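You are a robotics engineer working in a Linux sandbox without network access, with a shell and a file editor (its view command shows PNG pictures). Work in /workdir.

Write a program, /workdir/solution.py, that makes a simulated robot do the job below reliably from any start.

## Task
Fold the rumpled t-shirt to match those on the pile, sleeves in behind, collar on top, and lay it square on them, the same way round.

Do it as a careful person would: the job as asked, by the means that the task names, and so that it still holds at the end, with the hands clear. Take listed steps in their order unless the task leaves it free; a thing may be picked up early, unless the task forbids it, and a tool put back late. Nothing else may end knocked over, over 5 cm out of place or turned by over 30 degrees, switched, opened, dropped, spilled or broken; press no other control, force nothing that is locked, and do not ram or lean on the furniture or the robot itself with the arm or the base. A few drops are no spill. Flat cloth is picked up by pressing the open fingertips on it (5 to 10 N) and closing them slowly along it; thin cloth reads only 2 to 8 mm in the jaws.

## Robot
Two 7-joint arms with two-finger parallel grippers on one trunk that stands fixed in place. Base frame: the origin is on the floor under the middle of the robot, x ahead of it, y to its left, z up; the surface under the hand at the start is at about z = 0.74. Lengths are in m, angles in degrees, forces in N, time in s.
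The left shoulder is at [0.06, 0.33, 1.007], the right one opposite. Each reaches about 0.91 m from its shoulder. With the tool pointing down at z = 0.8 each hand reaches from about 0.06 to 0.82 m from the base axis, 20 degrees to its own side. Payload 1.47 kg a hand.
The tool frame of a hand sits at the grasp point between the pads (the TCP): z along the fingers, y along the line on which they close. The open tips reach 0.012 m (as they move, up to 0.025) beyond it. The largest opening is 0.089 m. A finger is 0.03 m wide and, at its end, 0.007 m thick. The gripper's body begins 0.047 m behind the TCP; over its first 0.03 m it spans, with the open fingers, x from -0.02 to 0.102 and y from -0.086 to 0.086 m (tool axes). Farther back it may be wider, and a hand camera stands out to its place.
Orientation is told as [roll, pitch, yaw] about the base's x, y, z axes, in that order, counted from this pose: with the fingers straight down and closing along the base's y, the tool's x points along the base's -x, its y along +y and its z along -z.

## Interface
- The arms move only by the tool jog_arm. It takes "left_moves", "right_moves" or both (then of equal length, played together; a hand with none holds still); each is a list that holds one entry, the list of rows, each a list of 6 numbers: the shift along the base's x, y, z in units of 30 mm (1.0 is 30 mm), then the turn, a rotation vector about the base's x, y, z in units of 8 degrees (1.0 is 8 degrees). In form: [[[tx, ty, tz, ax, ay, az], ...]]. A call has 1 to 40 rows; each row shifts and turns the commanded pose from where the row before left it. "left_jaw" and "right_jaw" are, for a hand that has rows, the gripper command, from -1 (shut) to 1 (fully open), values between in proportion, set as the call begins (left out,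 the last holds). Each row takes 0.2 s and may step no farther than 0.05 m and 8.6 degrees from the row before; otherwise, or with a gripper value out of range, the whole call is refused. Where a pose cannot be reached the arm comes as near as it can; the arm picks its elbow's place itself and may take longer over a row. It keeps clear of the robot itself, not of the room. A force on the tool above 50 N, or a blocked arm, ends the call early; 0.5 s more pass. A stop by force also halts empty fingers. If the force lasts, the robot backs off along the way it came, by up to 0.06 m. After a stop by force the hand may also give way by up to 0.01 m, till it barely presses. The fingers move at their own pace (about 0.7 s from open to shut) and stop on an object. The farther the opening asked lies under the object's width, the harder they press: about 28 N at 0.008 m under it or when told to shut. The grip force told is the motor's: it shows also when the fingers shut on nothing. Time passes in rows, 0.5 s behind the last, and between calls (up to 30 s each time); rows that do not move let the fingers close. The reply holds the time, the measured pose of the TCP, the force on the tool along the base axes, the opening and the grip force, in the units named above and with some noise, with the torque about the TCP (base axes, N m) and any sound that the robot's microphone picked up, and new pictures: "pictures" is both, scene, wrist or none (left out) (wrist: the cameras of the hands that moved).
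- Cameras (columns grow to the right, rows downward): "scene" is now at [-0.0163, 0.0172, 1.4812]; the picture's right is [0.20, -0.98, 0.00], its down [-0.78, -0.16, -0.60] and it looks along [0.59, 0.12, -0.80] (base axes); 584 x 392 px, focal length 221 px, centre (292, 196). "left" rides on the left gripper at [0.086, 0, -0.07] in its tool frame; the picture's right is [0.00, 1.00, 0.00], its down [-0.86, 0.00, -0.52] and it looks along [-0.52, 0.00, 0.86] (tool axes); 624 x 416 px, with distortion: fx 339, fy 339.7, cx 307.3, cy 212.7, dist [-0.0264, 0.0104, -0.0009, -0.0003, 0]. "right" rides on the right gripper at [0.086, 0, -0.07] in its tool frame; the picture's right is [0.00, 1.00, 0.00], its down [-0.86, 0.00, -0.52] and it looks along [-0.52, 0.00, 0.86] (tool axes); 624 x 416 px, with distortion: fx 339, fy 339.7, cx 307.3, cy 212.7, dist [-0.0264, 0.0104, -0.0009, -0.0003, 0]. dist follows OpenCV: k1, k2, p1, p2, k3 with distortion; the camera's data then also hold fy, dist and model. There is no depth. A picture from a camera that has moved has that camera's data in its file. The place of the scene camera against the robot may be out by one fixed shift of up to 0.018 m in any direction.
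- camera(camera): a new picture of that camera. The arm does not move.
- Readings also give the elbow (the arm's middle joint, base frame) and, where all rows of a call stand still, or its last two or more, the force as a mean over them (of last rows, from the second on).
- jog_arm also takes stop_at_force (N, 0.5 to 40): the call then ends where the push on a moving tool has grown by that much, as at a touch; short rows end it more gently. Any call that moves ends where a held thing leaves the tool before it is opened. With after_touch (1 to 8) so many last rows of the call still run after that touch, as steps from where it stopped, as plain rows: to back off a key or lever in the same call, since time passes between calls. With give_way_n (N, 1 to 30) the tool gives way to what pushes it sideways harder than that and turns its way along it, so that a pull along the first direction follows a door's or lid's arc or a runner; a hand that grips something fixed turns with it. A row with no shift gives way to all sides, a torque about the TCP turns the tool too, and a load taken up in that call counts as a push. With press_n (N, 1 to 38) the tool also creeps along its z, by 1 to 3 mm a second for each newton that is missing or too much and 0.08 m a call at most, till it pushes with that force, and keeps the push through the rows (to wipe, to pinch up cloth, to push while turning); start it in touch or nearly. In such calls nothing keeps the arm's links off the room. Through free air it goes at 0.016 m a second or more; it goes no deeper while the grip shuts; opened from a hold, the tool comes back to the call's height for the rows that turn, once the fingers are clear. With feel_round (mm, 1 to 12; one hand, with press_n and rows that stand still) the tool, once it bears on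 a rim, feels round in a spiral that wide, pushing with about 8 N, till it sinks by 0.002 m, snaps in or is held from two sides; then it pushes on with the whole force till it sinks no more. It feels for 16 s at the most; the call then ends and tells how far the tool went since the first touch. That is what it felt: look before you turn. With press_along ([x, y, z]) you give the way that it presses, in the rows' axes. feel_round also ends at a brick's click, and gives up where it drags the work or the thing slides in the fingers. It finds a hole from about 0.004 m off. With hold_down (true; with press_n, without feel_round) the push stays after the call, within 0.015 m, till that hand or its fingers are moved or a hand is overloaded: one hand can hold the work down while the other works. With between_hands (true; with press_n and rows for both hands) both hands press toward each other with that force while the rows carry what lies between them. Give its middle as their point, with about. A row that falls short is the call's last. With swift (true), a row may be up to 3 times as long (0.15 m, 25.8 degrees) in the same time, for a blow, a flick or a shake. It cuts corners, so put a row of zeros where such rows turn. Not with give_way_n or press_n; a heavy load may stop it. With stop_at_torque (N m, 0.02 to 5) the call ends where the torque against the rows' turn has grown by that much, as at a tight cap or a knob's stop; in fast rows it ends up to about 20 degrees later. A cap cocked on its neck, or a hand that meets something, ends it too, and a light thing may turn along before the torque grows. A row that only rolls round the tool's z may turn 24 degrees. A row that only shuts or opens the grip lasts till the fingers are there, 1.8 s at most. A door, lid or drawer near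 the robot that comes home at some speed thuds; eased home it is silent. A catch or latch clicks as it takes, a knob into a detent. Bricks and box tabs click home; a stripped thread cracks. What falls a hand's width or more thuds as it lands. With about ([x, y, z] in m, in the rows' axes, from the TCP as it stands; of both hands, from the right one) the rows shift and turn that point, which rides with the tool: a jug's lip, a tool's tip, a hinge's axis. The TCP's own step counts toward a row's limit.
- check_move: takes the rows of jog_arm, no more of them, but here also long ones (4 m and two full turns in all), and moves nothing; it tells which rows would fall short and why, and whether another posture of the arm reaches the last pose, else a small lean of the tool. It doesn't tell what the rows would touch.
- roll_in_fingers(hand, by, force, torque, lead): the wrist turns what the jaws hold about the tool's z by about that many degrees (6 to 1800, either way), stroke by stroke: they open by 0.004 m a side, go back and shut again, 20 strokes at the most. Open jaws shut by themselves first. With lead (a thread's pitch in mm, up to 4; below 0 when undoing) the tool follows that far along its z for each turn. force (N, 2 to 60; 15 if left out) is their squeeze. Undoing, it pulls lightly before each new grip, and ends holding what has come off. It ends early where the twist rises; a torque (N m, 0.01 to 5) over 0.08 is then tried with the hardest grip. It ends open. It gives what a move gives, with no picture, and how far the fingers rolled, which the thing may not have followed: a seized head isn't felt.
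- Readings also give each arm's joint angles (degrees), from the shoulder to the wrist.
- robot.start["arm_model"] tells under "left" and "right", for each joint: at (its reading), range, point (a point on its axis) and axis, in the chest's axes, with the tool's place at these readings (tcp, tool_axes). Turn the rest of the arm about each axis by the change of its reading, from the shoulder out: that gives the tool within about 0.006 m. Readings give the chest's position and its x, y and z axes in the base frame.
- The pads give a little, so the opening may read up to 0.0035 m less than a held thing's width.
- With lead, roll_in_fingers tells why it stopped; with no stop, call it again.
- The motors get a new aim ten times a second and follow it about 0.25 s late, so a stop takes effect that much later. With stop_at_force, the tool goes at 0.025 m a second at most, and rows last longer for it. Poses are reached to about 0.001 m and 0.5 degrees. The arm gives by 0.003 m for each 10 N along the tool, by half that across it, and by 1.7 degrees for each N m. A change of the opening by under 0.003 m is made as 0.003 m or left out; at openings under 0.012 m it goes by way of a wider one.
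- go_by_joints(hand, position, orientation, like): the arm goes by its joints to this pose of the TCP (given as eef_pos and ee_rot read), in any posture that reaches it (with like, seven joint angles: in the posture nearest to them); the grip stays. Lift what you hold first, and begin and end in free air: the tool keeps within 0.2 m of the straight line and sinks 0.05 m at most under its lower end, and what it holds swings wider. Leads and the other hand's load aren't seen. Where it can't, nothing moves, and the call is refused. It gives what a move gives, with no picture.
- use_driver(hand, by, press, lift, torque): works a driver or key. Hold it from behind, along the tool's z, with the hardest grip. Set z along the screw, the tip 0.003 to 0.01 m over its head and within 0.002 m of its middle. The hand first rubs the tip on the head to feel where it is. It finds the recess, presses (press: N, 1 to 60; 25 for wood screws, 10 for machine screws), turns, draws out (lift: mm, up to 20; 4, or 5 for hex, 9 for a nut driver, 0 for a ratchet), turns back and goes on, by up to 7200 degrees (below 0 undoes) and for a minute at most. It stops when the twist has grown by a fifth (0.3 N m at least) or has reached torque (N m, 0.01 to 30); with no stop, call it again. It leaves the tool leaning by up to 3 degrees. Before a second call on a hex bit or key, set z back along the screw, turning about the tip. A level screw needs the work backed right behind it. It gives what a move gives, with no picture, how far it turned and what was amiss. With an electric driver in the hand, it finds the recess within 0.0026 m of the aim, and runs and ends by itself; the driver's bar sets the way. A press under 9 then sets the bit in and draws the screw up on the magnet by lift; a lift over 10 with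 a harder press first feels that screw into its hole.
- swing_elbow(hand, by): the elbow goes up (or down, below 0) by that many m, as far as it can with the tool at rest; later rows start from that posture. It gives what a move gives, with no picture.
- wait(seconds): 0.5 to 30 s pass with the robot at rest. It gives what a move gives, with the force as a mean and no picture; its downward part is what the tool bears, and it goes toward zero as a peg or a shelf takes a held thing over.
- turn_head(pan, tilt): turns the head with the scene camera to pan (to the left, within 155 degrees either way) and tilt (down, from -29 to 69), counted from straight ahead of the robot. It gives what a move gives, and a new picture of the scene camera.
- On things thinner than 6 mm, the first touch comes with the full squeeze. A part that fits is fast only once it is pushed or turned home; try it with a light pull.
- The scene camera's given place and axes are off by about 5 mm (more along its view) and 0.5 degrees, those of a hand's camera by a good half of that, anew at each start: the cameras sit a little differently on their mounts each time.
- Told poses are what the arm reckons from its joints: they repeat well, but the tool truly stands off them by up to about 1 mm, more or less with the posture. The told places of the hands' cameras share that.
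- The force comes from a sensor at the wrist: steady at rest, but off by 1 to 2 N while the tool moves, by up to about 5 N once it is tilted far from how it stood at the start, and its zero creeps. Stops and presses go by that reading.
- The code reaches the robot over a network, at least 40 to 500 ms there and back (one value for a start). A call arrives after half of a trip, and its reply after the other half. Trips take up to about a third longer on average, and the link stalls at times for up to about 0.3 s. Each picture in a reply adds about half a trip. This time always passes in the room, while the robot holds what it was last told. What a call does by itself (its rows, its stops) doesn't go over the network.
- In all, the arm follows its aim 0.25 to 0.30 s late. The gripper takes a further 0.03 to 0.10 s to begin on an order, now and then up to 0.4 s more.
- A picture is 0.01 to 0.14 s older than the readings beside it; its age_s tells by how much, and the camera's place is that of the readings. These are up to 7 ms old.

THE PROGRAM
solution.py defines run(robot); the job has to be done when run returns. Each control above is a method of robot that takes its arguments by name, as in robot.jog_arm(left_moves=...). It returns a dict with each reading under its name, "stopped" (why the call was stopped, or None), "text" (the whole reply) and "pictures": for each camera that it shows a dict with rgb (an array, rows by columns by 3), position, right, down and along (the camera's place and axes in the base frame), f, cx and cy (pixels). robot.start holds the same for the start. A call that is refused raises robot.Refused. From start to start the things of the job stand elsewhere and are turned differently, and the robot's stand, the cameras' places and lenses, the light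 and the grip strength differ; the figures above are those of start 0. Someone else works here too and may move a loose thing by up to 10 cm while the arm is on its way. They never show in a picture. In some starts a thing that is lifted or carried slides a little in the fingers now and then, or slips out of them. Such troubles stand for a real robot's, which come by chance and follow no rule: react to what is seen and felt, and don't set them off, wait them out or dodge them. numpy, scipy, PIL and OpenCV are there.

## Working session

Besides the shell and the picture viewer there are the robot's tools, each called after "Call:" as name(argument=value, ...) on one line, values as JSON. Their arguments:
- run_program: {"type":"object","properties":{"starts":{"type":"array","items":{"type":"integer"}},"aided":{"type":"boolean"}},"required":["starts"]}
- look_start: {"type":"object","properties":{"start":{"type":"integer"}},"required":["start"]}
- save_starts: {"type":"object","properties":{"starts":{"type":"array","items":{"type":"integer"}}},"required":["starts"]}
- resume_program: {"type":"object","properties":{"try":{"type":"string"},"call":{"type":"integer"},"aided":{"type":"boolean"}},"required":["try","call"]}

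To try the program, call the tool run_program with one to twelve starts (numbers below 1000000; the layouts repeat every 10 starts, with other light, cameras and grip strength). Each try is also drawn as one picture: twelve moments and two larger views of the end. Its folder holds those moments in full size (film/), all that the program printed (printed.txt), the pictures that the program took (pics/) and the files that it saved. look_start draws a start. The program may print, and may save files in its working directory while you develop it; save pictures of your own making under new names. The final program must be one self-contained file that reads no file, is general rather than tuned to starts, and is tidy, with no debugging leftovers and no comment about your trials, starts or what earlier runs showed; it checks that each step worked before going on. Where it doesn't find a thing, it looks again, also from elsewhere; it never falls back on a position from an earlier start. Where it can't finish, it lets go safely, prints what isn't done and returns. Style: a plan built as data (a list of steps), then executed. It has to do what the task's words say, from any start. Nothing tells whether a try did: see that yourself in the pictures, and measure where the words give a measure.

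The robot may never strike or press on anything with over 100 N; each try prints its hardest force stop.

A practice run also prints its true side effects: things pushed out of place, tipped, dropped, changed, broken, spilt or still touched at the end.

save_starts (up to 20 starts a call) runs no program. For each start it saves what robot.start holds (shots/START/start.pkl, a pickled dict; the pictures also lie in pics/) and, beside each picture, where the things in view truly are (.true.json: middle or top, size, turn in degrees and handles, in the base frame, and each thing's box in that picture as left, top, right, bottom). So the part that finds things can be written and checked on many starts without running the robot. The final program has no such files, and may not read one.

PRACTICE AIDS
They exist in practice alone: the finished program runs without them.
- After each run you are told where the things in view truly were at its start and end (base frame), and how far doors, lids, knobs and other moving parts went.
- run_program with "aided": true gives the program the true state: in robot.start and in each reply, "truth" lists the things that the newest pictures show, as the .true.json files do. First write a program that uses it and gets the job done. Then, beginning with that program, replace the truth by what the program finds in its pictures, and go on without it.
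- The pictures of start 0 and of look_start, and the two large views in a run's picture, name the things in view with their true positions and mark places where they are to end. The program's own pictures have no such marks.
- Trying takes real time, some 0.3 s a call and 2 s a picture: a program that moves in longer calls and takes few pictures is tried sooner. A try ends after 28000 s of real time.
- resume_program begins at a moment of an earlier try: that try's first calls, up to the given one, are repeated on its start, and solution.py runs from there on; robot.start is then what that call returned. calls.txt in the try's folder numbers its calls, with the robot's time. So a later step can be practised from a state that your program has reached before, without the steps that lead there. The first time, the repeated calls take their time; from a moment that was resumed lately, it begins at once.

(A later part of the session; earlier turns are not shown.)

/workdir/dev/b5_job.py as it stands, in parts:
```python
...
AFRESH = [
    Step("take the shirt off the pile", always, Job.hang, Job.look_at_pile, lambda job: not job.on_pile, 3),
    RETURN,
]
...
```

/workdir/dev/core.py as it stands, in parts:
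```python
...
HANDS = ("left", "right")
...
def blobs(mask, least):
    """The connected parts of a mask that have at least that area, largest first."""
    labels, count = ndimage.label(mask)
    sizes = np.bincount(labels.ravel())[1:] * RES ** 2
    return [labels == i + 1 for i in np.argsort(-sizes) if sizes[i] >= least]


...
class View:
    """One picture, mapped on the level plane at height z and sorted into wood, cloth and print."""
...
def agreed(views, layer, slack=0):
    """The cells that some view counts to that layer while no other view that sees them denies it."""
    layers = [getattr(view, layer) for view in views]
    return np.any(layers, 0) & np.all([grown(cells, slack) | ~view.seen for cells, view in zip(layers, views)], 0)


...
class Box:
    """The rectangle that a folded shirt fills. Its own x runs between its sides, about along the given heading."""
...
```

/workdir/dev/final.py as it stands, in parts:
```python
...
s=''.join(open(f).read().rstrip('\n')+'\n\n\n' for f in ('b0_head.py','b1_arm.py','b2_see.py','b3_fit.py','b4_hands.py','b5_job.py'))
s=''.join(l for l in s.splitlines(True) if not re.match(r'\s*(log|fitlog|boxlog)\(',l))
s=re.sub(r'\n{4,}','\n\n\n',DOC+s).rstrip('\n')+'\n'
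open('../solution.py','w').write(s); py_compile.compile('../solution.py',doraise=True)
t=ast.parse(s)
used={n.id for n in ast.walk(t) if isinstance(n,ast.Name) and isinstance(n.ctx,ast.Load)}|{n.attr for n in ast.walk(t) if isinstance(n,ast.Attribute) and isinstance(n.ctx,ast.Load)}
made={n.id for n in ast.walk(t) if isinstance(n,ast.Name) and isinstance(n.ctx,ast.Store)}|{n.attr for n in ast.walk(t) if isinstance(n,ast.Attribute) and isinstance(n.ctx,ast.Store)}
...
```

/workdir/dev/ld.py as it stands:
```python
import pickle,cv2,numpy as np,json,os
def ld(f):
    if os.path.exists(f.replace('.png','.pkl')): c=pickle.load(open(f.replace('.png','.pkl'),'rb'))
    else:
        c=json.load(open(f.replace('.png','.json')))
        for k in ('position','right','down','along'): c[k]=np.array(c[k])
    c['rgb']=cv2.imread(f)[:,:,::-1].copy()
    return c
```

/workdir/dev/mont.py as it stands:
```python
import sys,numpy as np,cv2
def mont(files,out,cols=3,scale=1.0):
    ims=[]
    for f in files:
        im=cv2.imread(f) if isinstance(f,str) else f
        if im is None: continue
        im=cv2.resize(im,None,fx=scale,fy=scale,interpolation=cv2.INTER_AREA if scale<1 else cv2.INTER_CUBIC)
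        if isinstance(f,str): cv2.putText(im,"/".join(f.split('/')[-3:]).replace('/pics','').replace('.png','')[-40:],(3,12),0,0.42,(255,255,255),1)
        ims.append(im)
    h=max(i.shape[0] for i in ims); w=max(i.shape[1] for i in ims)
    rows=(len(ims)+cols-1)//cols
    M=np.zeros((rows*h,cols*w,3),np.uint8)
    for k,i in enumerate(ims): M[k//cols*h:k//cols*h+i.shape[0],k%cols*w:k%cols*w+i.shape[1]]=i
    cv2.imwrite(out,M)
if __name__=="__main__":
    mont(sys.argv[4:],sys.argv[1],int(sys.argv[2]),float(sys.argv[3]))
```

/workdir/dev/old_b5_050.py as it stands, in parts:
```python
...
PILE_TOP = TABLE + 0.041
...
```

```bash
cd /workdir/dev; cat tops.py; sed -n 215,235p b5_job.py; cat b2_see.py; sed -n 70,112p b3_fit.py
```

```text
"""tops.py x y RUN:n ... : tall top views of pictures (right camera) and the Box of the pile there"""
import sys,glob
from core import *
from ld import ld
from mont import mont
ims=[]
for a in sys.argv[1:]:
    d,n,x,y=a.split(':'); c=np.array([float(x),float(y)]); f='../runs/%s/pics/%03d_'%(d,int(n))
    cam=ld(f+'right.png'); gx=np.linspace(0.43,-0.15,435); gy=np.linspace(0.2,-0.14,255)
    P=np.dstack([c[0]+gx[:,None]+0*gy,c[1]+gy[None]+0*gx[:,None],np.full((435,255),0.775)])
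    u,v=project(cam,P); im=cv2.remap(cam['rgb'][:,:,::-1].copy(),u,v,cv2.INTER_CUBIC)
    im=np.clip(im*(200/np.percentile(im[...,2],90)),0,255).astype(np.uint8)
    cv2.putText(im,d[-3:]+' '+n,(3,14),0,0.5,(255,255,255),1); ims.append(im)
    vs=[View(ld(f+h+'.png'),0.795) for h in HANDS]; m=min(blobs(agreed(vs,'cloth'),0.02),key=lambda m:np.linalg.norm(GRID[m].mean(0)-c)); b=Box(m,0)
    pr=m&agreed(vs,'print',0.004)
    print(d[-3:],n,b.middle.round(3),b.size.round(3),'a %.1f jut %.3f'%(b.angle,b.jut),b.own(GRID[pr].mean(0)).round(3))
mont(ims,'/tmp/m.png',6)
        low, (deep, wide) = edge[edge[:, 0] < self.near + 0.09], np.ptp(edge, axis=0)
        corners = [edge[np.argmax(edge @ [1, side])] for side in (1, -1)]
        if self.laid_by is None or not len(low):
            gaps = np.linalg.norm(edge[:, None] - edge, axis=2)
            ends, keep = edge[list(np.unravel_index(gaps.argmax(), gaps.shape))], HANDS
        elif deep > max(1.15 * wide, 0.38) and corners[0][1] - corners[1][1] > 0.15:
            ends, keep = corners, HANDS
        else:
            old = {h: low[np.argmax(SIDE[h] * low[:, 1] - 0.5 * low[:, 0])] for h in self.laid_by}
            kept = min(old, key=lambda h: self.bulk(old[h]))
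            ends = [edge[np.argmax(edge @ [1, 0.2 * SIDE[kept]])], old[kept]]
            keep = [HANDS[int(ends[0][1] < ends[1][1])]]
        left, right = sorted((p + self.inward(p) * 0.022 for p in ends), key=lambda p: -p[1])
        self.spread(either_closing((left, right), (right, left)), self.middle - 0.05 * sum(SIDE[h] for h in keep), 0.42, WIDE)
        self.laid_by = keep

    def hang(self):
        """Lifts the shirt with one hand, off the pile or the table, so that it falls open, and lets it down where there is room."""
        edge, first = outline(self.mask), next(self.ends)
        rays = edge - GRID[self.mask].mean(0)

# ---------------------------------------------------------------- seeing

def to_cell(xy):
    xy = np.asarray(xy, float)
    return np.stack([(MAP_Y - xy[..., 1]) / RES, (MAP_X - xy[..., 0]) / RES], -1)


def to_place(cell):
    cell = np.asarray(cell, float)
    return np.stack([MAP_X - cell[..., 1] * RES, MAP_Y - cell[..., 0] * RES], -1)


GRID = to_place(np.dstack(np.meshgrid(np.arange(MAP_SHAPE[1]), np.arange(MAP_SHAPE[0]))))


def project(camera, points):
    d = points - camera["position"]
    depth = np.maximum(d @ camera["along"], 1e-3)
    x, y = np.clip(d @ camera["right"] / depth, -3, 3), np.clip(d @ camera["down"] / depth, -3, 3)
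    k1, k2, p1, p2, k3 = camera.get("dist", np.zeros(5))
    r = x * x + y * y
    grow = 1 + r * (k1 + r * (k2 + r * k3))
    x, y = x * grow + 2 * p1 * x * y + p2 * (r + 2 * x * x), y * grow + p1 * (r + 2 * y * y) + 2 * p2 * x * y
    return (camera["f"] * x + camera["cx"]).astype(np.float32), (camera.get("fy", camera["f"]) * y + camera["cy"]).astype(np.float32)


def disc(radius):
    n = 2 * int(round(radius / RES)) + 1
    return cv2.getStructuringElement(cv2.MORPH_ELLIPSE, (n, n))


def grown(mask, by):
    return (cv2.dilate if by > 0 else cv2.erode)(mask.astype(np.uint8), disc(abs(by))) > 0


def blobs(mask, least):
    """The connected parts of a mask that have at least that area, largest first."""
    labels, count = ndimage.label(mask)
    sizes = np.bincount(labels.ravel())[1:] * RES ** 2
    return [labels == i + 1 for i in np.argsort(-sizes) if sizes[i] >= least]


def area(mask):
    return mask.sum() * RES ** 2


def outline(mask):
    contours = cv2.findContours(mask.astype(np.uint8), cv2.RETR_EXTERNAL, cv2.CHAIN_APPROX_NONE)[0]
    return to_place(max(contours, key=len)[:, 0])


class View:
    """One picture, mapped on the level plane at height z and sorted into wood, cloth and print."""

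    def __init__(self, camera, z=TABLE + 0.005):
        self.camera = camera
        picture = cv2.GaussianBlur(camera["rgb"], (0, 0), 0.7).astype(np.float32) + 1
        r, g, b = np.moveaxis(picture, 2, 0)
        hue = (g - b) / np.maximum(r - b, 1)
        warm = (r > 1.1 * g) & (g > 1.25 * b) & (g > 35)
        wooden = warm & (hue > np.percentile(hue[warm], 85) - 0.1) if warm.sum() > 500 else np.ones_like(warm)
        picture *= np.array([165, 125, 75], np.float32) / np.median(picture[wooden], 0)
        u, v = project(camera, np.dstack([GRID, np.full(MAP_SHAPE, z)]))
        self.rgb = cv2.remap(picture, u, v, cv2.INTER_LINEAR)
        r, g, b = np.moveaxis(self.rgb, 2, 0)
        across, down = np.abs(u - camera["cx"]) / camera["f"], (v - camera["cy"]) / camera["f"]
        behind_fingers = (down > 0.08) & (across < 0.1 + 0.35 * down)
        self.seen = (r > 0) & ~behind_fingers
        self.hue = (g - b) / np.maximum(r - b, 1)
        vivid = (r - b > 0.3 * r) & (r > 45)
        self.wood = vivid & (self.hue >= 0.45) & (self.hue < 0.72)
        orange = vivid & (self.hue < 0.45) & (self.hue > 0.2)
        orange = grown(grown(orange, -0.004), 0.006) & orange
        blue = (g - b < 0.22 * (r - b) + 2) & (r < 1.75 * g) & (r > 0.95 * g) & (g > 30) & (r > 1.1 * g)
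        self.cloth = ndimage.binary_fill_holes(orange | (blue & grown(grown(orange, 0.016), -0.016))) & ~grown(grown(self.wood, -0.004), 0.004)
        inner, blueness = grown(self.cloth, -0.008), b / np.maximum(r, 1)
        self.print = inner & (blueness > np.median(blueness[inner]) + 0.1) & (self.hue < np.median(self.hue[inner]) - 0.03) if inner.any() else inner

    def creases(self, region):
        """The area of the shadows that ridges cast within a region of cloth."""
        inside = (region & grown(self.cloth, -0.014)).astype(np.float32)
        light = np.log(np.maximum(self.rgb[..., 0], 1)) * inside
        wide, narrow = (cv2.GaussianBlur(light, (0, 0), s) / np.maximum(cv2.GaussianBlur(inside, (0, 0), s), 1e-3) for s in (8, 1.5))
        return area((wide - narrow) * inside > 0.06)


def agreed(views, layer, slack=0):
    """The cells that some view counts to that layer while no other view that sees them denies it."""
    layers = [getattr(view, layer) for view in views]
    return np.any(layers, 0) & np.all([grown(cells, slack) | ~view.seen for cells, view in zip(layers, views)], 0)


class Bench:
    """The table's front edge, the wall, the pile and the free room beside it."""

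    def __init__(self, views):
        wood = np.any([grown(grown(v.wood | v.cloth, -0.008), 0.008) for v in views], 0)
        top = blobs(wood, 0.2)
        cloths = blobs(views[0].cloth, 0.012)
        if not top or not cloths:
            raise Trouble("the table with the shirts is not in view")
        top = top[0]
        pile = max(cloths, key=lambda m: area(m) / cv2.contourArea(cv2.convexHull(outline(m).astype(np.float32))) + 20 * area(m & views[0].print))
        self.pile_at = GRID[pile].mean(0)
        self.left = GRID[pile][:, 1].min()
        columns = top[:, (GRID[0, :, 1] < self.left) & (GRID[0, :, 1] > self.left - 0.6)]
        self.front = np.median([GRID[c, 0, 0].min() for c in columns.T if c.any()])
        rows = top[np.abs(GRID[:, 0, 0] - self.pile_at[0]) < 0.1]
        self.wall = np.median([GRID[0, r, 1].max() for r in rows if r.any()])
        strip = (GRID[..., 0] > self.front + 0.04) & (GRID[..., 0] < self.front + 0.45) & (GRID[..., 1] < self.left - 0.05)
        clutter = strip & np.all([~grown(v.wood | grown(v.cloth, 0.01), 0.002) for v in views], 0)
        self.right = max([GRID[m][:, 1].max() for m in blobs(clutter, 2e-4)], default=self.left - 0.75)
        self.middle = (self.left + self.right) / 2


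        near = self.edge[np.linalg.norm(self.edge - at, axis=1) < 0.05]
        return near[np.argmax(near @ out)] if len(near) else at

    def neck(self):
        """Where the middle of the neck lies, by the line of collar and shoulders."""
        own, across = self.own(self.edge), np.arange(-0.076, 0.077, RES)
        line = np.interp(np.abs(across), [0, 0.03, 0.057, 0.16], [0.468, 0.47, 0.484, 0.432])

        def misfit(shift):
            gaps = np.array([own[np.abs(own[:, 1] - y) < RES, 0].max(initial=0) for y in across + shift]) - line
            return np.mean(np.abs(gaps - np.polyval(np.polyfit(across, gaps, 1), across))) + 0.02 * abs(shift)

        return self.rigid([0.473, min(np.arange(-0.03, 0.031, RES), key=misfit)])

    def tip(self, side):
        """The outermost point of a sleeve, in the shirt's own axes."""
        own = self.own(self.edge)
        return own[np.argmax(side * own[:, 1] + 0.3 * own[:, 0] - (own[:, 0] < 0.28))]


class Box:
    """The rectangle that a folded shirt fills. Its own x runs between its sides, about along the given heading."""

    def __init__(self, mask, angle):
        self.edge = outline(mask)
        angles = angle + np.arange(-30, 30.1, 0.5)
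        span = lambda a: np.percentile(turned(self.edge, -a), [8, 92], axis=0)
        angle = min(angles, key=lambda a: np.ptp(span(a), axis=0).prod())
        x, y = (turned(self.edge, -angle) - span(angle).mean(0)).T
        sides = [(np.abs(x) <= 0.3 * np.ptp(x)) & (side * y >= 0) for side in (1, -1)]
        left, right = (heading([1, np.polyfit(x[side], y[side], 1)[0]]) for side in sides)
        self.angle, self.flare = angle + (left + right) / 2, (left - right) / 2
        self.size, self.middle = np.ptp(span(self.angle), axis=0), turned(span(self.angle).mean(0), self.angle)
        self.jut = np.max(np.abs(self.own(self.edge)) - self.size / 2)

    def own(self, xy):
        return turned(xy - self.middle, -self.angle)

    def place(self, own):
        return self.middle + turned(own, self.angle)

    def region(self, margin):
        return drawn(self.place(np.array([[1, 1], [1, -1], [-1, -1], [-1, 1]]) * (self.size / 2 + margin)))
```

```bash
cd /workdir/dev; python3 tops.py 051_start107:134:0.43:0.06 051_start107:150:0.43:0.06 051_start107:162:0.43:0.06 051_start107:369:0.43:0.06 051_start107:385:0.43:0.06 051_start107:404:0.43:0.06; ls ../runs/051_start107/pics | head -100; cat ../runs/051_start107/printed.txt
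```

```text
107 134 [0.432 0.068] [0.218 0.175] a 1.3 jut 0.003 [-0.049  0.005]
107 150 [0.428 0.062] [0.224 0.201] a -1.6 jut 0.018 [-0.042 -0.002]
107 162 [0.426 0.062] [0.228 0.2  ] a -2.2 jut 0.019 [-0.041 -0.002]
107 369 [0.417 0.053] [0.223 0.175] a -1.3 jut 0.003 [-0.054  0.007]
107 385 [0.412 0.058] [0.232 0.187] a 1.2 jut 0.005 [-0.041 -0.014]
107 404 [0.436 0.109] [0.262 0.292] a 1.4 jut 0.006 [-0.073 -0.032]
000_left.json
000_left.png
000_right.json
000_right.png
000_scene.json
000_scene.png
004_left.json
004_left.png
004_right.json
004_right.png
006_left.json
006_left.png
012_left.json
012_left.png
012_right.json
012_right.png
033_left.json
033_left.png
033_right.json
033_right.png
055_left.json
055_left.png
055_right.json
055_right.png
074_left.json
074_left.png
074_right.json
074_right.png
089_left.json
089_left.png
089_right.json
089_right.png
104_left.json
104_left.png
104_right.json
104_right.png
118_left.json
118_left.png
118_right.json
118_right.png
120_left.json
120_left.png
131_left.json
131_left.png
131_right.json
131_right.png
134_left.json
134_left.png
134_right.json
134_right.png
150_left.json
150_left.png
150_right.json
150_right.png
162_left.json
162_left.png
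162_right.json
162_right.png
175_left.json
175_left.png
175_right.json
175_right.png
184_left.json
184_left.png
186_left.json
186_left.png
186_right.json
186_right.png
202_left.json
202_left.png
202_right.json
202_right.png
219_left.json
219_left.png
219_right.json
219_right.png
235_left.json
235_left.png
235_right.json
235_right.png
252_left.json
252_left.png
252_right.json
252_right.png
268_left.json
268_left.png
268_right.json
268_right.png
283_left.json
283_left.png
283_right.json
283_right.png
299_left.json
299_left.png
299_right.json
299_right.png
314_left.json
314_left.png
314_right.json
314_right.png
Could not pat it smooth; starting afresh.
While trying to take the shirt off the pile: a move ended early (out of reach).
While trying to take the shirt off the pile: a pinch caught no cloth.
While trying to take the shirt off the pile: a pinch caught no cloth.
Not done, from this step on: draw it onto the pile (it did not come out right).
While trying to slide the pile back: a move ended early (stopped in row 2 (left hand): the force on the tool changed by as much as was asked; the commanded pose now lies on the row's line, as far along as the tool got).
While trying to slide the pile back: a move ended early (stopped in row 2 (left hand): the force on the tool changed by as much as was asked; the commanded pose now lies on the row's line, as far along as the tool got).
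While trying to slide the pile back: a move ended early (stopped in row 2 (left hand): the force on the tool changed by as much as was asked; the commanded pose now lies on the row's line, as far along as the tool got).
The pile is not back in its place.
```

View /tmp/m.png

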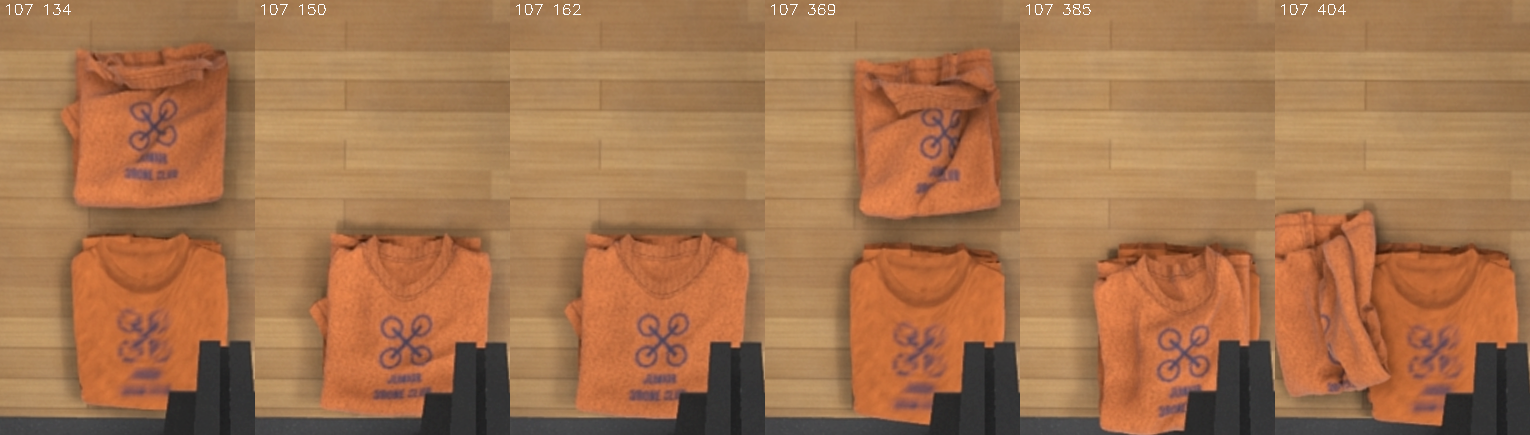

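```bash
cd /workdir/dev; sed -n 384,406p ../runs/051_start107/calls.txt | cut -c1-330; python3 tops.py 051_start107:074:0.43:0.06 051_start107:089:0.43:0.06 051_start107:104:0.43:0.06 051_start107:118:0.43:0.06 051_start107:314:0.43:0.06 051_start107:$(ls ../runs/051_start107/pics | grep -E '^3[2-6].*right.png' | head -1 | cut -c1-3):0.43:0.06; ls ../runs/051_start107/pics | grep right.png | tail -14; cp /tmp/m.png /tmp/m1.png; python3 tops.py 051_start101:126:0.48:0.07 051_start101:141:0.48:0.07 051_start101:152:0.48:0.07
```

```text
384 974.7 s jog_arm
385 976.1 s jog_arm
386 981.8 s go_by_joints
387 982.6 s go_by_joints
388 983.8 s jog_arm
389 989.9 s go_by_joints
390 991.8 s jog_arm
391 993.9 s jog_arm
392 995.5 s jog_arm
393 997.0 s jog_arm
394 1002.5 s go_by_joints
395 1003.3 s go_by_joints
396 1004.7 s jog_arm
397 1011.6 s go_by_joints
398 1014.2 s jog_arm
399 1016.3 s jog_arm
400 1018.6 s jog_arm
401 1020.2 s jog_arm
402 1027.5 s go_by_joints
403 1028.3 s go_by_joints
404 1029.7 s jog_arm
405 1036.1 s go_by_joints
406 1037.9 s jog_arm
107 074 [0.56  0.084] [0.433 0.326] a -1.5 jut 0.025 [nan nan]
107 089 [0.563 0.053] [0.427 0.242] a 4.7 jut 0.018 [nan nan]
107 104 [0.561 0.084] [0.434 0.153] a -1.0 jut 0.013 [nan nan]
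107 118 [0.681 0.075] [0.199 0.167] a 1.2 jut 0.014 [-0.018 -0.006]
107 314 [0.547 0.058] [0.428 0.334] a 4.7 jut 0.034 [nan nan]
107 328 [0.549 0.024] [0.42  0.268] a 6.8 jut 0.018 [nan nan]
299_right.png
314_right.png
328_right.png
342_right.png
355_right.png
366_right.png
369_right.png
385_right.png
404_right.png
424_right.png
441_right.png
450_right.png
458_right.png
467_right.png
101 126 [0.485 0.077] [0.218 0.186] a -0.0 jut 0.004 [-0.044  0.008]
101 141 [0.48  0.069] [0.246 0.212] a 0.7 jut 0.016 [-0.052 -0.009]
101 152 [0.481 0.071] [0.245 0.213] a 0.6 jut 0.011 [-0.055 -0.009]/workdir/dev/tops.py:16: RuntimeWarning: Mean of empty slice.
  print(d[-3:],n,b.middle.round(3),b.size.round(3),'a %.1f jut %.3f'%(b.angle,b.jut),b.own(GRID[pr].mean(0)).round(3))
numpy/_core/_methods.py:136: RuntimeWarning: invalid value encountered in divide
  ret = um.true_divide(
```

View /tmp/m1.png

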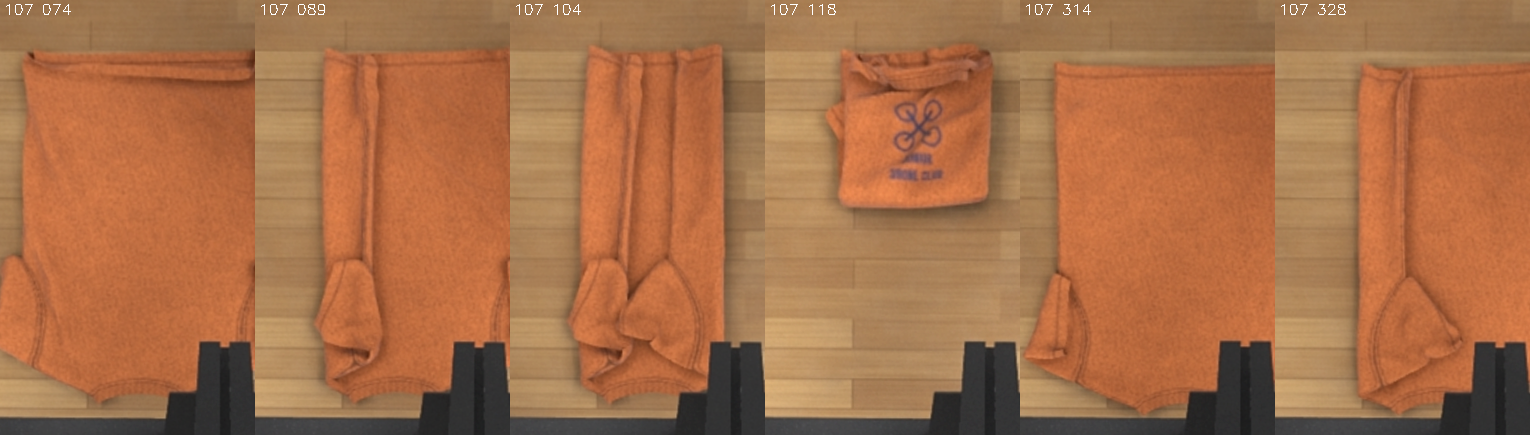

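View /tmp/m.png

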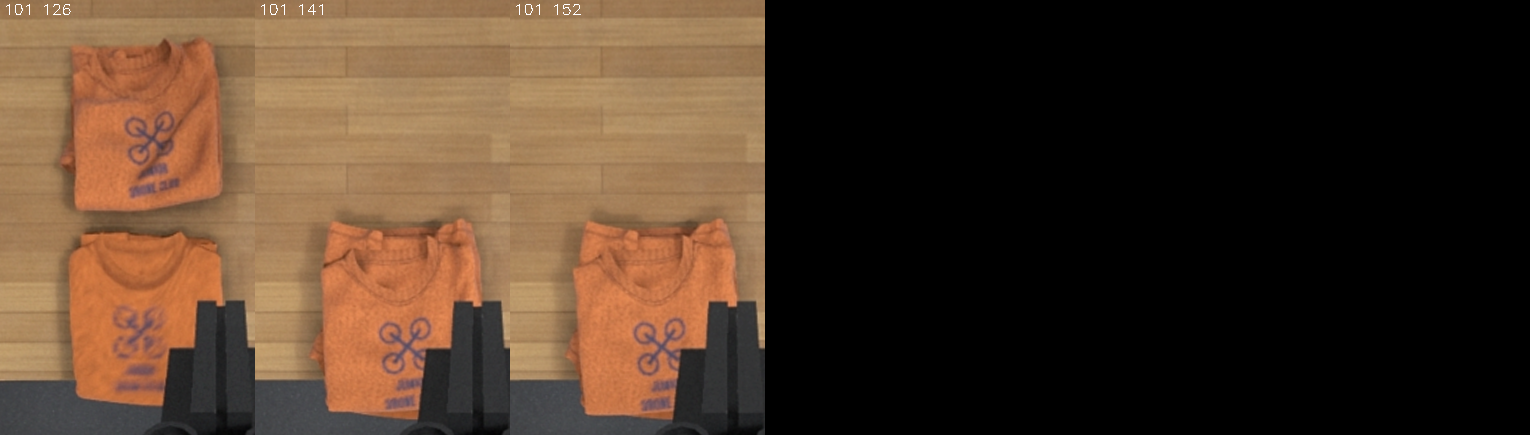

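```bash
cd /workdir/dev; cat alldraws.py; python3 alldraws.py 2>&1 | tail -60 | cut -c1-220
```

```text
import sys,re
from core import *
from ld import ld
from mont import mont
num=lambda l:[float(x) for x in re.findall(r'-?\d+\.\d*',l)]
ims=[]
def top(d,k,c,t):
    cam=ld(d+'/c%03d_right.png'%k); gx=np.linspace(0.43,-0.15,435); gy=np.linspace(0.17,-0.17,255)
    P=np.dstack([c[0]+gx[:,None]+0*gy,c[1]+gy[None]+0*gx[:,None],np.full((435,255),0.775)])
    u,v=project(cam,P); im=cv2.remap(cam['rgb'][:,:,::-1].copy(),u,v,cv2.INTER_CUBIC)
    im=np.clip(im*(200/np.percentile(im[...,2],90)),0,255).astype(np.uint8)
    cv2.putText(im,t,(3,14),0,0.5,(255,255,255),1); ims.append(im)
for d in sys.argv[1:]:
    on=False
    for l in open(d+'/log.txt',errors='replace'):
        if l[:1].isdigit():
            n=int(l.split()[0])
            if on:
                p=re.findall(r'\|[lr] (\[[^\]]*\]) (\[[^\]]*\]) F(\[[^\]]*\]) o(\S+)',l)
                if all(0.0003<float(x[3])<0.02 for x in p): O.append('%.0f/%.0f'%tuple(float(x[3])*1e4 for x in p)); yaw=eval(p[0][1])[2]
        elif l.startswith('packet'): pk=num(l)
        elif l.startswith('STEP'):
            on='draw it' in l
            if on: k0,before,O=n,pl,[]
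        elif l.startswith('pile '):
            pl=num(l)
            if on:
                on=False; gap=(pk[0]-pk[2]/2-before[0]-0.118)*1e3; o=turned(np.array(pl[:2])-before[:2],-before[4])*1e3
                print(d[-2:],k0,'pk %d x %d gap %d dang %.1f yaw %d'%(pk[2]*1e3,pk[3]*1e3,gap,before[4]-pk[4],yaw),O,'-> %d x %d moved %d %d da %.1f'%(pl[2]*1e3,pl[3]*1e3,*o,pl[4]-before[4]))
                if pl[2]>0.25 or pl[3]>0.233 or abs(pl[4]-before[4])>5: top(d,k0,before,d[-2:]+' before'); top(d,n,before,'after')
mont(ims,'/tmp/m.png',6)
Traceback (most recent call last):
  File "/workdir/dev/alldraws.py", line 31, in <module>
    mont(ims,'/tmp/m.png',6)
    ~~~~^^^^^^^^^^^^^^^^^^^^
  File "/workdir/dev/mont.py", line 10, in mont
    h=max(i.shape[0] for i in ims); w=max(i.shape[1] for i in ims)
ValueError: max() iterable argument is empty
```

```bash
cd /workdir/dev; sed -n 1,70p b3_fit.py; cat packs.py; cat sl.py; ls ../runs | tail -60 | tr '\n' ' '; ls ../runs/049_start85 | head
```

```text
# The flat shirt's half outline (across, up from the hem) and the names of its corners
HALF = {"hem": (0.172, 0), "armpit": (0.172, 0.287), "cuff": (0.213, 0.275), "tip": (0.268, 0.372), "shoulder": (0.16, 0.432), "neck": (0.057, 0.484)}
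SHAPE = np.array([(v, u) for u, v in HALF.values()] + [(0.473, 0)] + [(v, -u) for u, v in reversed(HALF.values())])


def spaced(polygon, step):
    closed = np.r_[polygon, polygon[:1]]
    along = np.r_[0, np.cumsum(np.linalg.norm(np.diff(closed, axis=0), axis=1))]
    at = np.arange(0, along[-1], step)
    return np.c_[np.interp(at, along, closed[:, 0]), np.interp(at, along, closed[:, 1])]


def turned(points, degrees):
    c, s = toward(degrees)
    return np.asarray(points) @ np.array([[c, s], [-s, c]])


def drawn(polygon):
    return cv2.fillPoly(np.zeros(MAP_SHAPE, np.uint8), [np.round(to_cell(polygon) * 8).astype(np.int32)], 1, shift=3) > 0


class Fit:
    """The flat shirt's outline, laid and gently bent onto a mask. Its own x runs from hem to neck."""

    KNOTS = np.array([(v, u) for v in np.linspace(0, 0.48, 5) for u in np.linspace(-0.26, 0.26, 5)])

    def __init__(self, mask, angle, left=1, right=-1):
        self.shape = np.clip(SHAPE, [0, right], [1, left])
        model, edge = spaced(self.shape, 0.012), spaced(outline(mask), 0.012)
        self.angle, self.origin = angle, edge.mean(0) - turned(model.mean(0), angle)
        self.bend = np.zeros((len(self.KNOTS), 2))
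        for stiffness in (1e3,) * 8 + (30, 30, 10, 10, 3, 3, 1, 1, 1, 1):
            gaps = np.linalg.norm(self.place(model)[:, None] - edge, axis=2)
            own, seen = np.r_[model, model[gaps.argmin(0)]], np.r_[edge[gaps.argmin(1)], edge]
            weights = np.where((own[:, 0] > 0.255) & (np.abs(own[:, 1]) > 0.135), 0.3, 1)
            here, there = (np.average(points, 0, weights) for points in (own, seen))
            a, b = (own - here) * weights[:, None], seen - there
            self.angle = heading([(a * b).sum(), (a[:, 0] * b[:, 1] - a[:, 1] * b[:, 0]).sum()])
            self.origin = there - turned(here, self.angle)
            basis = self.basis(own)
            self.bend = np.linalg.solve(basis.T @ basis + stiffness * np.eye(len(self.KNOTS)), basis.T @ (seen - self.rigid(own)))
        gaps = np.linalg.norm(self.place(model)[:, None] - edge, axis=2)
        self.miss = math.sqrt(np.mean(np.r_[gaps.min(0), gaps.min(1)] ** 2))
        self.warp = math.sqrt(np.mean((self.place(model) - self.rigid(model)) ** 2) * 2)
        flat = drawn(self.rigid(self.shape))
        self.overlap = (flat & mask).sum() / (flat | mask).sum()
        self.edge = outline(mask)

    @classmethod
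    def best(cls, mask):
        return min((cls(mask, angle) for angle in range(0, 360, 30)), key=lambda f: f.miss + 0.3 * f.warp)

    def basis(self, own):
        return np.exp(-np.sum((np.asarray(own)[..., None, :] - self.KNOTS) ** 2, -1) / (2 * 0.11 ** 2))

    def rigid(self, own):
        return self.origin + turned(own, self.angle)

    def own(self, xy):
        return turned(xy - self.origin, -self.angle)

    def place(self, own):
        return self.rigid(own) + self.basis(own) @ self.bend

    def corner(self, name, side):
        """Where the outline juts out at that corner of the shirt; side is +1 for the left as seen from the hem."""
        u, v = HALF[name]
        at = self.place([v, side * u])
        out = unit(at - self.place([v + (0.05 if name == "hem" else -0.02), side * (u - 0.05)]))
        near = self.edge[np.linalg.norm(self.edge - at, axis=1) < 0.05]
"""packs.py px cols STEPNAME RUNS: top view of the look that follows the last such step"""
import sys,re,glob
from core import *
from ld import ld
from mont import mont
px,cols,name=int(sys.argv[1]),int(sys.argv[2]),sys.argv[3]; ims=[]
for d in sys.argv[4:]:
    n=0; hit=None; armed=False; last=None
    for l in open(d+'/log.txt',errors='replace'):
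        if l[:1].isdigit(): n=int(l.split()[0])
        elif l.startswith('STEP'): armed=name in l and (hit is None or ('slide' not in name and 'collar' not in name))
        elif armed and l.startswith(('packet','pile ')):
            v=[float(x) for x in re.findall(r'-?\d+\.\d*',l)]; hit=(n,v[:2],l.startswith('pile')); armed=False
    if not hit: continue
    n,c,pile=hit
    cam=ld(d+'/c%03d_left.png'%n); z=0.795 if pile else 0.755
    g=np.linspace(0.16,-0.16,px); P=np.dstack([c[0]+g[:,None]+0*g,c[1]+g[None]+0*g[:,None],np.full((px,px),z)])
    u,v=project(cam,P); im=cv2.remap(cam['rgb'][:,:,::-1].copy(),u,v,cv2.INTER_CUBIC)
    im=np.clip(im*(200/np.percentile(im[...,2],90)),0,255).astype(np.uint8)
    cv2.putText(im,d.split('start')[-1]+' c%d'%n,(3,14),0,0.5,(255,255,255),1); ims.append(im)
mont(ims,'/tmp/m.png',cols)
"""how well the slides arrive"""
import sys,re,ast,numpy as np
from core import turned
num=lambda l:[float(x) for x in re.findall(r'-?\d+\.\d*',l)]
F=[];B=[]
for d in sys.argv[1:]:
    step=''; R=None; bad=False
    for l in open(d+'/log.txt',errors='replace'):
        if l.startswith('STEP'): step=l[5:]; bad=False
        elif l.startswith('TROUBLE'): bad=True
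        elif l.startswith('packet'): pk=num(l)
        elif l.startswith('slide '): R=np.array(ast.literal_eval(l[6:])); before=last
        elif l.startswith('pile '):
            last=num(l)
            if R is not None and not bad:
                s=R[-1,0]-R[0,0]; got=last[0]-before[0]
                (F if 'up' in step else B).append((round(s*1e3),round(got*1e3),round((got-s)*1e3),round((R[0,1]-R[1,1])*1e3),round(last[4]-before[4],1),round(R[-1,3]-R[0,3],1),d[-11:-8],d[-2:]))
            R=None
print('pusher dx, pile dx, diff, leg1, dang')
for r in sorted(F): print(*r)
print()
print([r[:2] for r in sorted(B)])
038_start58 038_start59 039_start60 039_start61 039_start62 039_start63 039_start64 039_start65 039_start66 039_start67 039_start68 039_start69 040_start66 041_start66 042_start68 043_start62 044_start70 044_start71 044_start72 044_start73 044_start74 044_start75 044_start76 044_start77 044_start78 044_start79 045_start76 046_start76 047_start76 048_start76 049_start80 049_start81 049_start82 049_start83 049_start84 049_start85 049_start86 049_start87 049_start88 049_start89 050_start90 050_start91 050_start92 050_start93 050_start94 050_start95 050_start96 050_start97 050_start98 050_start99 051_start100 051_start101 051_start102 051_start103 051_start104 051_start105 051_start106 051_start107 051_start108 051_start109 c004_left.pkl
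c004_left.png
c004_right.pkl
c004_right.png
c006_left.pkl
c006_left.png
c009_left.pkl
c009_left.png
c009_right.pkl
c009_right.png
```

```bash
cd /workdir/dev; python3 alldraws.py ../runs/044_* ../runs/049_* ../runs/050_* 2>&1 | cut -c1-200; python3 sl.py ../runs/039_* ../runs/044_* ../runs/049_* | cut -c1-300; cat ld.py
```

```text
70 97 pk 223 x 208 gap 20 dang 0.0 yaw -128 ['81/75', '75/75'] -> 231 x 206 moved -8 -5 da -0.9
71 178 pk 226 x 210 gap 35 dang 3.9 yaw -129 ['49/67', '43/67'] -> 238 x 218 moved -3 -4 da 0.4
72 244 pk 230 x 208 gap 26 dang 2.4 yaw -127 ['77/61', '77/61'] -> 243 x 218 moved -4 0 da -1.5
73 101 pk 224 x 212 gap 37 dang -1.7 yaw -115 ['72/56', '40/52'] -> 243 x 218 moved 0 -6 da -3.7
74 294 pk 217 x 194 gap 29 dang 0.8 yaw -108 ['84/76', '84/72'] -> 226 x 202 moved -1 3 da -0.3
75 102 pk 215 x 210 gap 22 dang 1.8 yaw -131 ['36/44', '36/40'] -> 243 x 222 moved 1 -6 da -1.9
76 104 pk 228 x 227 gap 37 dang 1.0 yaw -131 ['64/48', '20/48'] -> 249 x 220 moved -8 -14 da -6.7
77 105 pk 226 x 217 gap 25 dang 2.9 yaw -126 ['77/58', '70/58'] -> 244 x 225 moved 0 -1 da 3.4
78 134 pk 234 x 202 gap 26 dang 0.5 yaw -130 ['80/73', '75/65'] -> 226 x 198 moved -4 3 da 0.7
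79 103 pk 227 x 208 gap 43 dang -1.1 yaw -132 ['76/69', '71/64'] -> 252 x 210 moved -7 -1 da 1.2
80 97 pk 228 x 217 gap 28 dang 1.0 yaw -129 ['71/76', '71/76', '71/76'] -> 240 x 222 moved -8 -2 da -0.2
81 97 pk 214 x 220 gap 22 dang 0.2 yaw -107 ['92/83', '89/79', '89/79'] -> 222 x 216 moved -2 -3 da -1.3
82 103 pk 227 x 215 gap 33 dang 1.0 yaw -127 ['76/69', '76/69', '76/69'] -> 240 x 213 moved -5 -1 da -1.6
83 100 pk 230 x 231 gap 39 dang -0.5 yaw -130 ['75/83', '75/83', '75/83'] -> 244 x 231 moved -2 0 da -5.7
84 97 pk 225 x 228 gap 39 dang 0.7 yaw -132 ['87/81', '84/75', '87/81'] -> 234 x 237 moved -4 0 da 0.9
84 276 pk 224 x 216 gap 29 dang -0.4 yaw -130 ['81/93', '81/93', '84/93'] -> 235 x 221 moved -4 -5 da -2.8
85 101 pk 220 x 204 gap 19 dang 0.8 yaw -108 ['76/100', '76/97', '76/97'] -> 237 x 207 moved -9 -7 da -2.6
86 104 pk 231 x 218 gap 33 dang 1.9 yaw -131 ['72/88', '68/85', '72/85'] -> 233 x 225 moved -11 -3 da 1.1
87 104 pk 226 x 212 gap 30 dang 0.4 yaw -130 ['71/82', '71/82', '71/82'] -> 235 x 215 moved -4 -5 da 0.2
88 104 pk 226 x 209 gap 36 dang 3.2 yaw -126 ['76/76', '72/76', '72/76'] -> 236 x 224 moved -5 0 da 2.7
89 102 pk 226 x 209 gap 48 dang -0.6 yaw -134 ['76/67', '72/65', '72/65'] -> 239 x 205 moved 1 -2 da 0.0
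90 98 pk 222 x 208 gap 20 dang 2.3 yaw -106 ['76/84', '73/81', '73/81'] -> 234 x 204 moved -2 0 da -3.4
92 103 pk 235 x 239 gap 37 dang 2.5 yaw -126 ['72/88', '72/84', '72/88'] -> 245 x 247 moved -5 3 da -1.3
92 306 pk 238 x 210 gap 41 dang 0.8 yaw -129 ['76/64', '76/64', '76/64'] -> 240 x 208 moved -7 1 da 1.4
93 101 pk 228 x 214 gap 43 dang 0.1 yaw -111 ['85/85', '80/80', '80/80'] -> 244 x 216 moved -1 -2 da -3.5
94 97 pk 221 x 208 gap 39 dang 2.6 yaw -108 ['76/79', '73/76', '73/76'] -> 237 x 216 moved -6 -3 da -3.8
94 257 pk 224 x 216 gap 27 dang 1.7 yaw -105 ['76/89', '76/89', '76/89'] -> 239 x 219 moved -6 5 da 0.6
94 403 pk 219 x 219 gap 32 dang 0.0 yaw -110 ['79/89', '76/89', '76/89'] -> 239 x 229 moved -2 3 da -0.8
96 103 pk 231 x 212 gap 36 dang 3.5 yaw -128 ['84/81', '81/81', '81/81'] -> 240 x 223 moved -5 0 da 0.5
96 257 pk 223 x 228 gap 24 dang 2.6 yaw -107 ['72/93', '67/87', '67/87'] -> 236 x 236 moved -5 4 da 3.6
96 472 pk 216 x 230 gap 18 dang 8.7 yaw -119 ['84/75', '81/72', '81/72'] -> 233 x 226 moved -10 0 da -1.6
97 104 pk 232 x 204 gap 44 dang 3.8 yaw -106 ['84/72', '84/67', '84/67'] -> 247 x 211 moved -6 -2 da 1.7
97 313 pk 226 x 212 gap 51 dang 1.1 yaw -110 ['72/77', '67/72', '67/72'] -> 244 x 216 moved -8 1 da 2.7
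98 104 pk 232 x 214 gap 31 dang 1.6 yaw -108 ['88/77', '84/77', '84/77'] -> 238 x 207 moved -8 0 da -3.4
99 131 pk 232 x 205 gap 56 dang 0.4 yaw -110 ['77/83', '72/80', '72/80'] -> 254 x 209 moved -2 -7 da -6.7
99 504 pk 225 x 213 gap 45 dang -1.4 yaw -107 ['96/88', '91/83', '91/83'] -> 245 x 212 moved -15 -2 da -3.6
pusher dx, pile dx, diff, leg1, dang
-153 -105 48 311 0.1 -1.1 039 61
-152 -103 49 319 1.4 1.5 049 81
-137 -102 35 318 4.6 1.1 039 66
-135 -118 17 318 -0.1 -4.2 044 71
-126 -86 40 277 1.5 0.7 039 64
-122 -87 35 284 0.0 -0.8 049 80
-119 -89 30 285 1.4 0.8 044 74
-115 -87 28 331 3.3 0.0 049 88
-112 -78 34 267 -0.5 0.2 049 84
-111 -83 28 270 1.9 0.9 039 60
-111 -81 30 323 -0.5 -0.9 049 87
-109 -73 36 191 0.8 0.7 039 65
-109 -67 42 284 1.3 1.3 044 70
-106 -90 16 265 -3.3 -4.1 049 84
-106 -77 29 338 -0.3 -1.2 044 78
-102 -88 14 308 -1.6 -4.1 039 67
-102 -60 42 167 0.7 -0.0 049 85
-98 -84 14 304 -1.0 -2.1 044 76
-98 -69 29 310 0.5 0.3 039 68
-97 -74 23 289 -1.5 -3.2 049 86
-96 -73 23 322 3.2 0.5 044 77
-94 -58 36 175 -1.4 -3.1 044 75
-62 -37 25 307 2.3 -0.3 044 72
-60 -33 27 305 2.9 2.1 049 82
-58 -31 27 303 6.5 2.4 039 62
-57 -37 20 182 -0.2 0.2 049 83
-44 -38 6 190 -3.0 -2.8 039 63
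-38 -38 0 162 -6.5 -4.6 044 73
-2 -6 -4 166 -2.4 -1.3 044 79
2 -5 -7 159 -4.7 -4.5 049 89
3 4 1 154 -0.5 -1.3 039 69

[(-5, -5), (4, -4), (17, 22), (31, 18), (38, 36), (45, 27), (45, 41), (46, 39), (47, 34), (47, 38), (64, 49), (73, 69), (80, 67), (84, 80), (86, 74), (88, 75), (94, 81), (95, 78), (98, 85), (101, 90), (103, 82), (104, 82), (105, 90), (107, 90), (107, 91), (107, 97), (108, 88), (119, 105), (122, 110)
import pickle,cv2,numpy as np,json,os
def ld(f):
    if os.path.exists(f.replace('.png','.pkl')): c=pickle.load(open(f.replace('.png','.pkl'),'rb'))
    else:
        c=json.load(open(f.replace('.png','.json')))
        for k in ('position','right','down','along'): c[k]=np.array(c[k])
    c['rgb']=cv2.imread(f)[:,:,::-1].copy()
    return c
```

```bash
cd /workdir/dev; cat > juts.py <<'E'
"""juts.py RUNS: for every face-up packet on the table or pile, and every look after a side fold, how far things jut"""
import sys,re,glob,os
num=lambda l:[float(x) for x in re.findall(r'-?\d+\.\d*',l)]
for d in sys.argv[1:]:
    out=[]; step=''; n=0
    for l in open(d+'/log.txt',errors='replace'):
        if l[:1].isdigit(): n=int(l.split()[0])
        elif l.startswith('STEP'): step=l[5:].strip(); new=True
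        elif l.startswith('AFRESH'): out.append('|AFRESH')
        elif step.startswith('fold the') and 'side' in step and l.startswith('side jut') and new:
            out.append('%s%d:%d/%d'%(step[9].upper(),n,*(round(x*1e3) for x in num(l)))); new=False
        elif 'collar' in step and l.startswith('packet') and new: out.append('P%d:%s'%(n,l.split('jut')[1].split()[0])); new=False
        elif 'pile back' in step and l.startswith('pile ') and new: out.append('END:%s'%l.split('jut')[1].split()[0]); new=False
    print(d[-11:],*out)
E
python3 juts.py ../runs/039_* ../runs/044_* ../runs/049_* ../runs/050_*; grep -m2 '^packet' ../runs/049_start85/log.txt
```

```text
039_start60 L63:4/10 R75:2/4 P92:0.006 END:0.009
039_start61 L90:1/10 R102:3/6 P115:0.006 END:0.002
039_start62 L64:1/14 R77:0/11 P89:0.009 END:0.003
039_start63 L66:10/10 R78:8/5 P95:0.011 |AFRESH L158:1/8 R170:-1/12 P182:0.005 END:0.012
039_start64 L64:-3/8 R76:3/5 P93:0.005 END:0.002
039_start65 L66:5/9 R78:9/4 P90:0.008 END:0.007
039_start66 L64:1/17 R77:4/6 P89:0.007 END:0.003
039_start67 L65:3/12 R78:12/0 P91:0.017 P103:0.004 END:0.003
039_start68 L66:5/10 R79:-5/8 P91:0.010 END:0.004
039_start69 L66:4/13 R78:0/8 P90:0.006 END:0.004
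044_start70 L62:-1/10 R74:4/16 P86:0.003 END:0.010
044_start71 L132:-3/22 R144:6/7 P156:0.007 END:0.002
044_start72 L64:9/5 R77:9/-1 P89:0.008 |AFRESH L205:-4/9 R218:4/5 P230:0.005 END:0.008
044_start73 L66:-1/13 R78:1/6 P90:0.009 END:0.006
044_start74 L68:2/3 R80:7/-2 P92:0.006 |AFRESH L259:1/8 R271:-6/10 P283:0.003 END:0.012
044_start75 L67:5/6 R79:0/6 P91:0.013 END:0.008
044_start76 L65:1/4 R78:6/0 P90:0.012 END:0.009
044_start77 L66:0/9 R79:6/6 P91:0.007 END:0.004
044_start78 L95:-1/14 R108:-3/7 P120:0.010 END:0.011
044_start79 L68:3/7 R80:5/11 P92:0.010 END:0.003
049_start80 L62:4/12 R74:3/12 P86:0.008 END:0.005
049_start81 L62:1/14 R74:5/1 P86:0.004 END:0.009
049_start82 L64:5/11 R77:2/3 P89:0.003 END:0.003
049_start83 L65:5/5 R77:6/0 P89:0.003 END:0.002
049_start84 L62:5/8 R74:11/-4 P86:0.011 |AFRESH END:0.003 L241:3/3 R253:-1/5 P265:0.007 END:0.006
049_start85 L66:4/11 R78:-3/6 P90:0.008 END:0.008
049_start86 L65:3/7 R78:7/17 P90:0.012 END:0.007 END:0.007
049_start87 L65:1/13 R78:1/9 P90:0.004 END:0.003
049_start88 L65:4/18 R78:-3/11 P90:0.012 END:0.003
049_start89 L67:1/13 R79:0/11 P91:0.013 END:0.005
050_start90 L63:1/11 R75:4/9 P87:0.004 END:0.003 |AFRESH L334:3/4 R346:0/6 P358:0.007 |AFRESH END:0.004 END:0.004 END:0.004 END:0.004 END:0.004 END:0.004
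050_start91 L93:7/9 R105:0/11 P118:0.009 |AFRESH END:0.003 END:0.003 END:0.004 END:0.003 END:0.003 END:0.003
050_start92 L64:10/1 R77:7/-4 P89:0.008 |AFRESH END:0.003 L267:6/11 R280:1/11 P292:0.009 END:0.006 |AFRESH L481:1/9 R494:-2/8 P506:0.002
050_start93 L66:5/14 R78:5/4 P90:0.007 END:0.004
050_start94 L62:1/13 R74:2/5 P86:0.003 END:0.004 |AFRESH L222:-2/10 R234:3/8 P246:0.003 END:0.006 |AFRESH L368:5/7 R380:12/3 P392:0.008 END:0.009 |AFRESH L516:1/10
050_start95 L68:2/11 R80:7/-3 P92:0.010 |AFRESH END:0.003 END:0.004 END:0.004 END:0.004 END:0.004 END:0.005
050_start96 L64:4/12 R77:10/2 P89:0.005 END:0.006 |AFRESH L218:6/10 R231:14/-3 P243:0.005 END:0.004 |AFRESH L417:3/7 R430:9/-1 P443:0.006 END:0.007
050_start97 L65:-3/14 R78:0/9 P90:0.008 END:0.011 |AFRESH END:0.003 L274:0/8 R287:10/9 P299:0.005 END:0.008 |AFRESH L443:7/3 R456:20/-5 |AFRESH
050_start98 L65:0/15 R78:-1/6 P90:0.011 END:0.004
050_start99 L96:2/10 R108:1/19 P120:0.005 |AFRESH END:0.004 L245:4/25 |AFRESH L290:5/9 R302:-4/12 P314:0.005 |AFRESH L469:7/24 R481:4/14 P493:0.005
packet [ 0.573 -0.023] [0.466 0.199] angle 0.4 flare 0.2 jut 0.014 print 0.0000 None creases 78
packet [ 0.697 -0.027] [0.219 0.204] angle 1.2 flare -0.0 jut 0.008 print 0.0054 [-0.023 -0.006] creases 27
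```

```bash
cd /workdir/dev; grep -n "slip" old_b5_050.py; sed -n 122,142p ../runs/051_start101/calls.txt | tr '\n' ';'; cat > t3.py <<'E'
from core import *
from ld import ld
from mont import mont
ims=[]
for n in (125,126,141):
  for h in HANDS:
    try: c=ld('../runs/051_start101/pics/%03d_%s.png'%(n,h))
    except Exception as e: print(n,h,e); continue
    im=c['rgb'][60:416,100:560,::-1].copy(); cv2.putText(im,'%d %s'%(n,h),(3,14),0,0.5,(255,255,255),1); ims.append(im)
mont(ims,'/tmp/m.png',3)
vs=[View(ld('../runs/051_start101/pics/126_%s.png'%h),PILE_TOP-0.011) for h in HANDS]
for m in blobs(agreed(vs,'cloth'),0.02):
    b=Box(m,0); print(b.middle.round(3),b.size.round(3),b.angle)
vs=[View(ld('../runs/051_start101/pics/126_%s.png'%h)) for h in HANDS]
a,b=vs
for m in blobs((a.cloth|b.cloth)&~a.wood&~b.wood,0.01):
    b=Box(m,0); print(b.middle.round(3),b.size.round(3),b.angle,b.jut)
E
python3 t3.py
```

```text
203:            raise Trouble("the cloth slipped out of the fingers")
403:        slip = [shift[0] * (0.2 if side > 0 else 0.32), 0]
410:        route = [first] + [pusher(xy + slip, angle) for xy in way]
122 308.6 s jog_arm;123 313.4 s jog_arm;124 315.3 s jog_arm;125 316.7 s jog_arm;126 318.9 s go_by_joints;127 320.2 s jog_arm;Traceback (most recent call last):
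  File "/workdir/dev/t3.py", line 11, in <module>
    vs=[View(ld('../runs/051_start101/pics/126_%s.png'%h),PILE_TOP-0.011) for h in HANDS]
                                                          ^^^^^^^^
NameError: name 'PILE_TOP' is not defined
```

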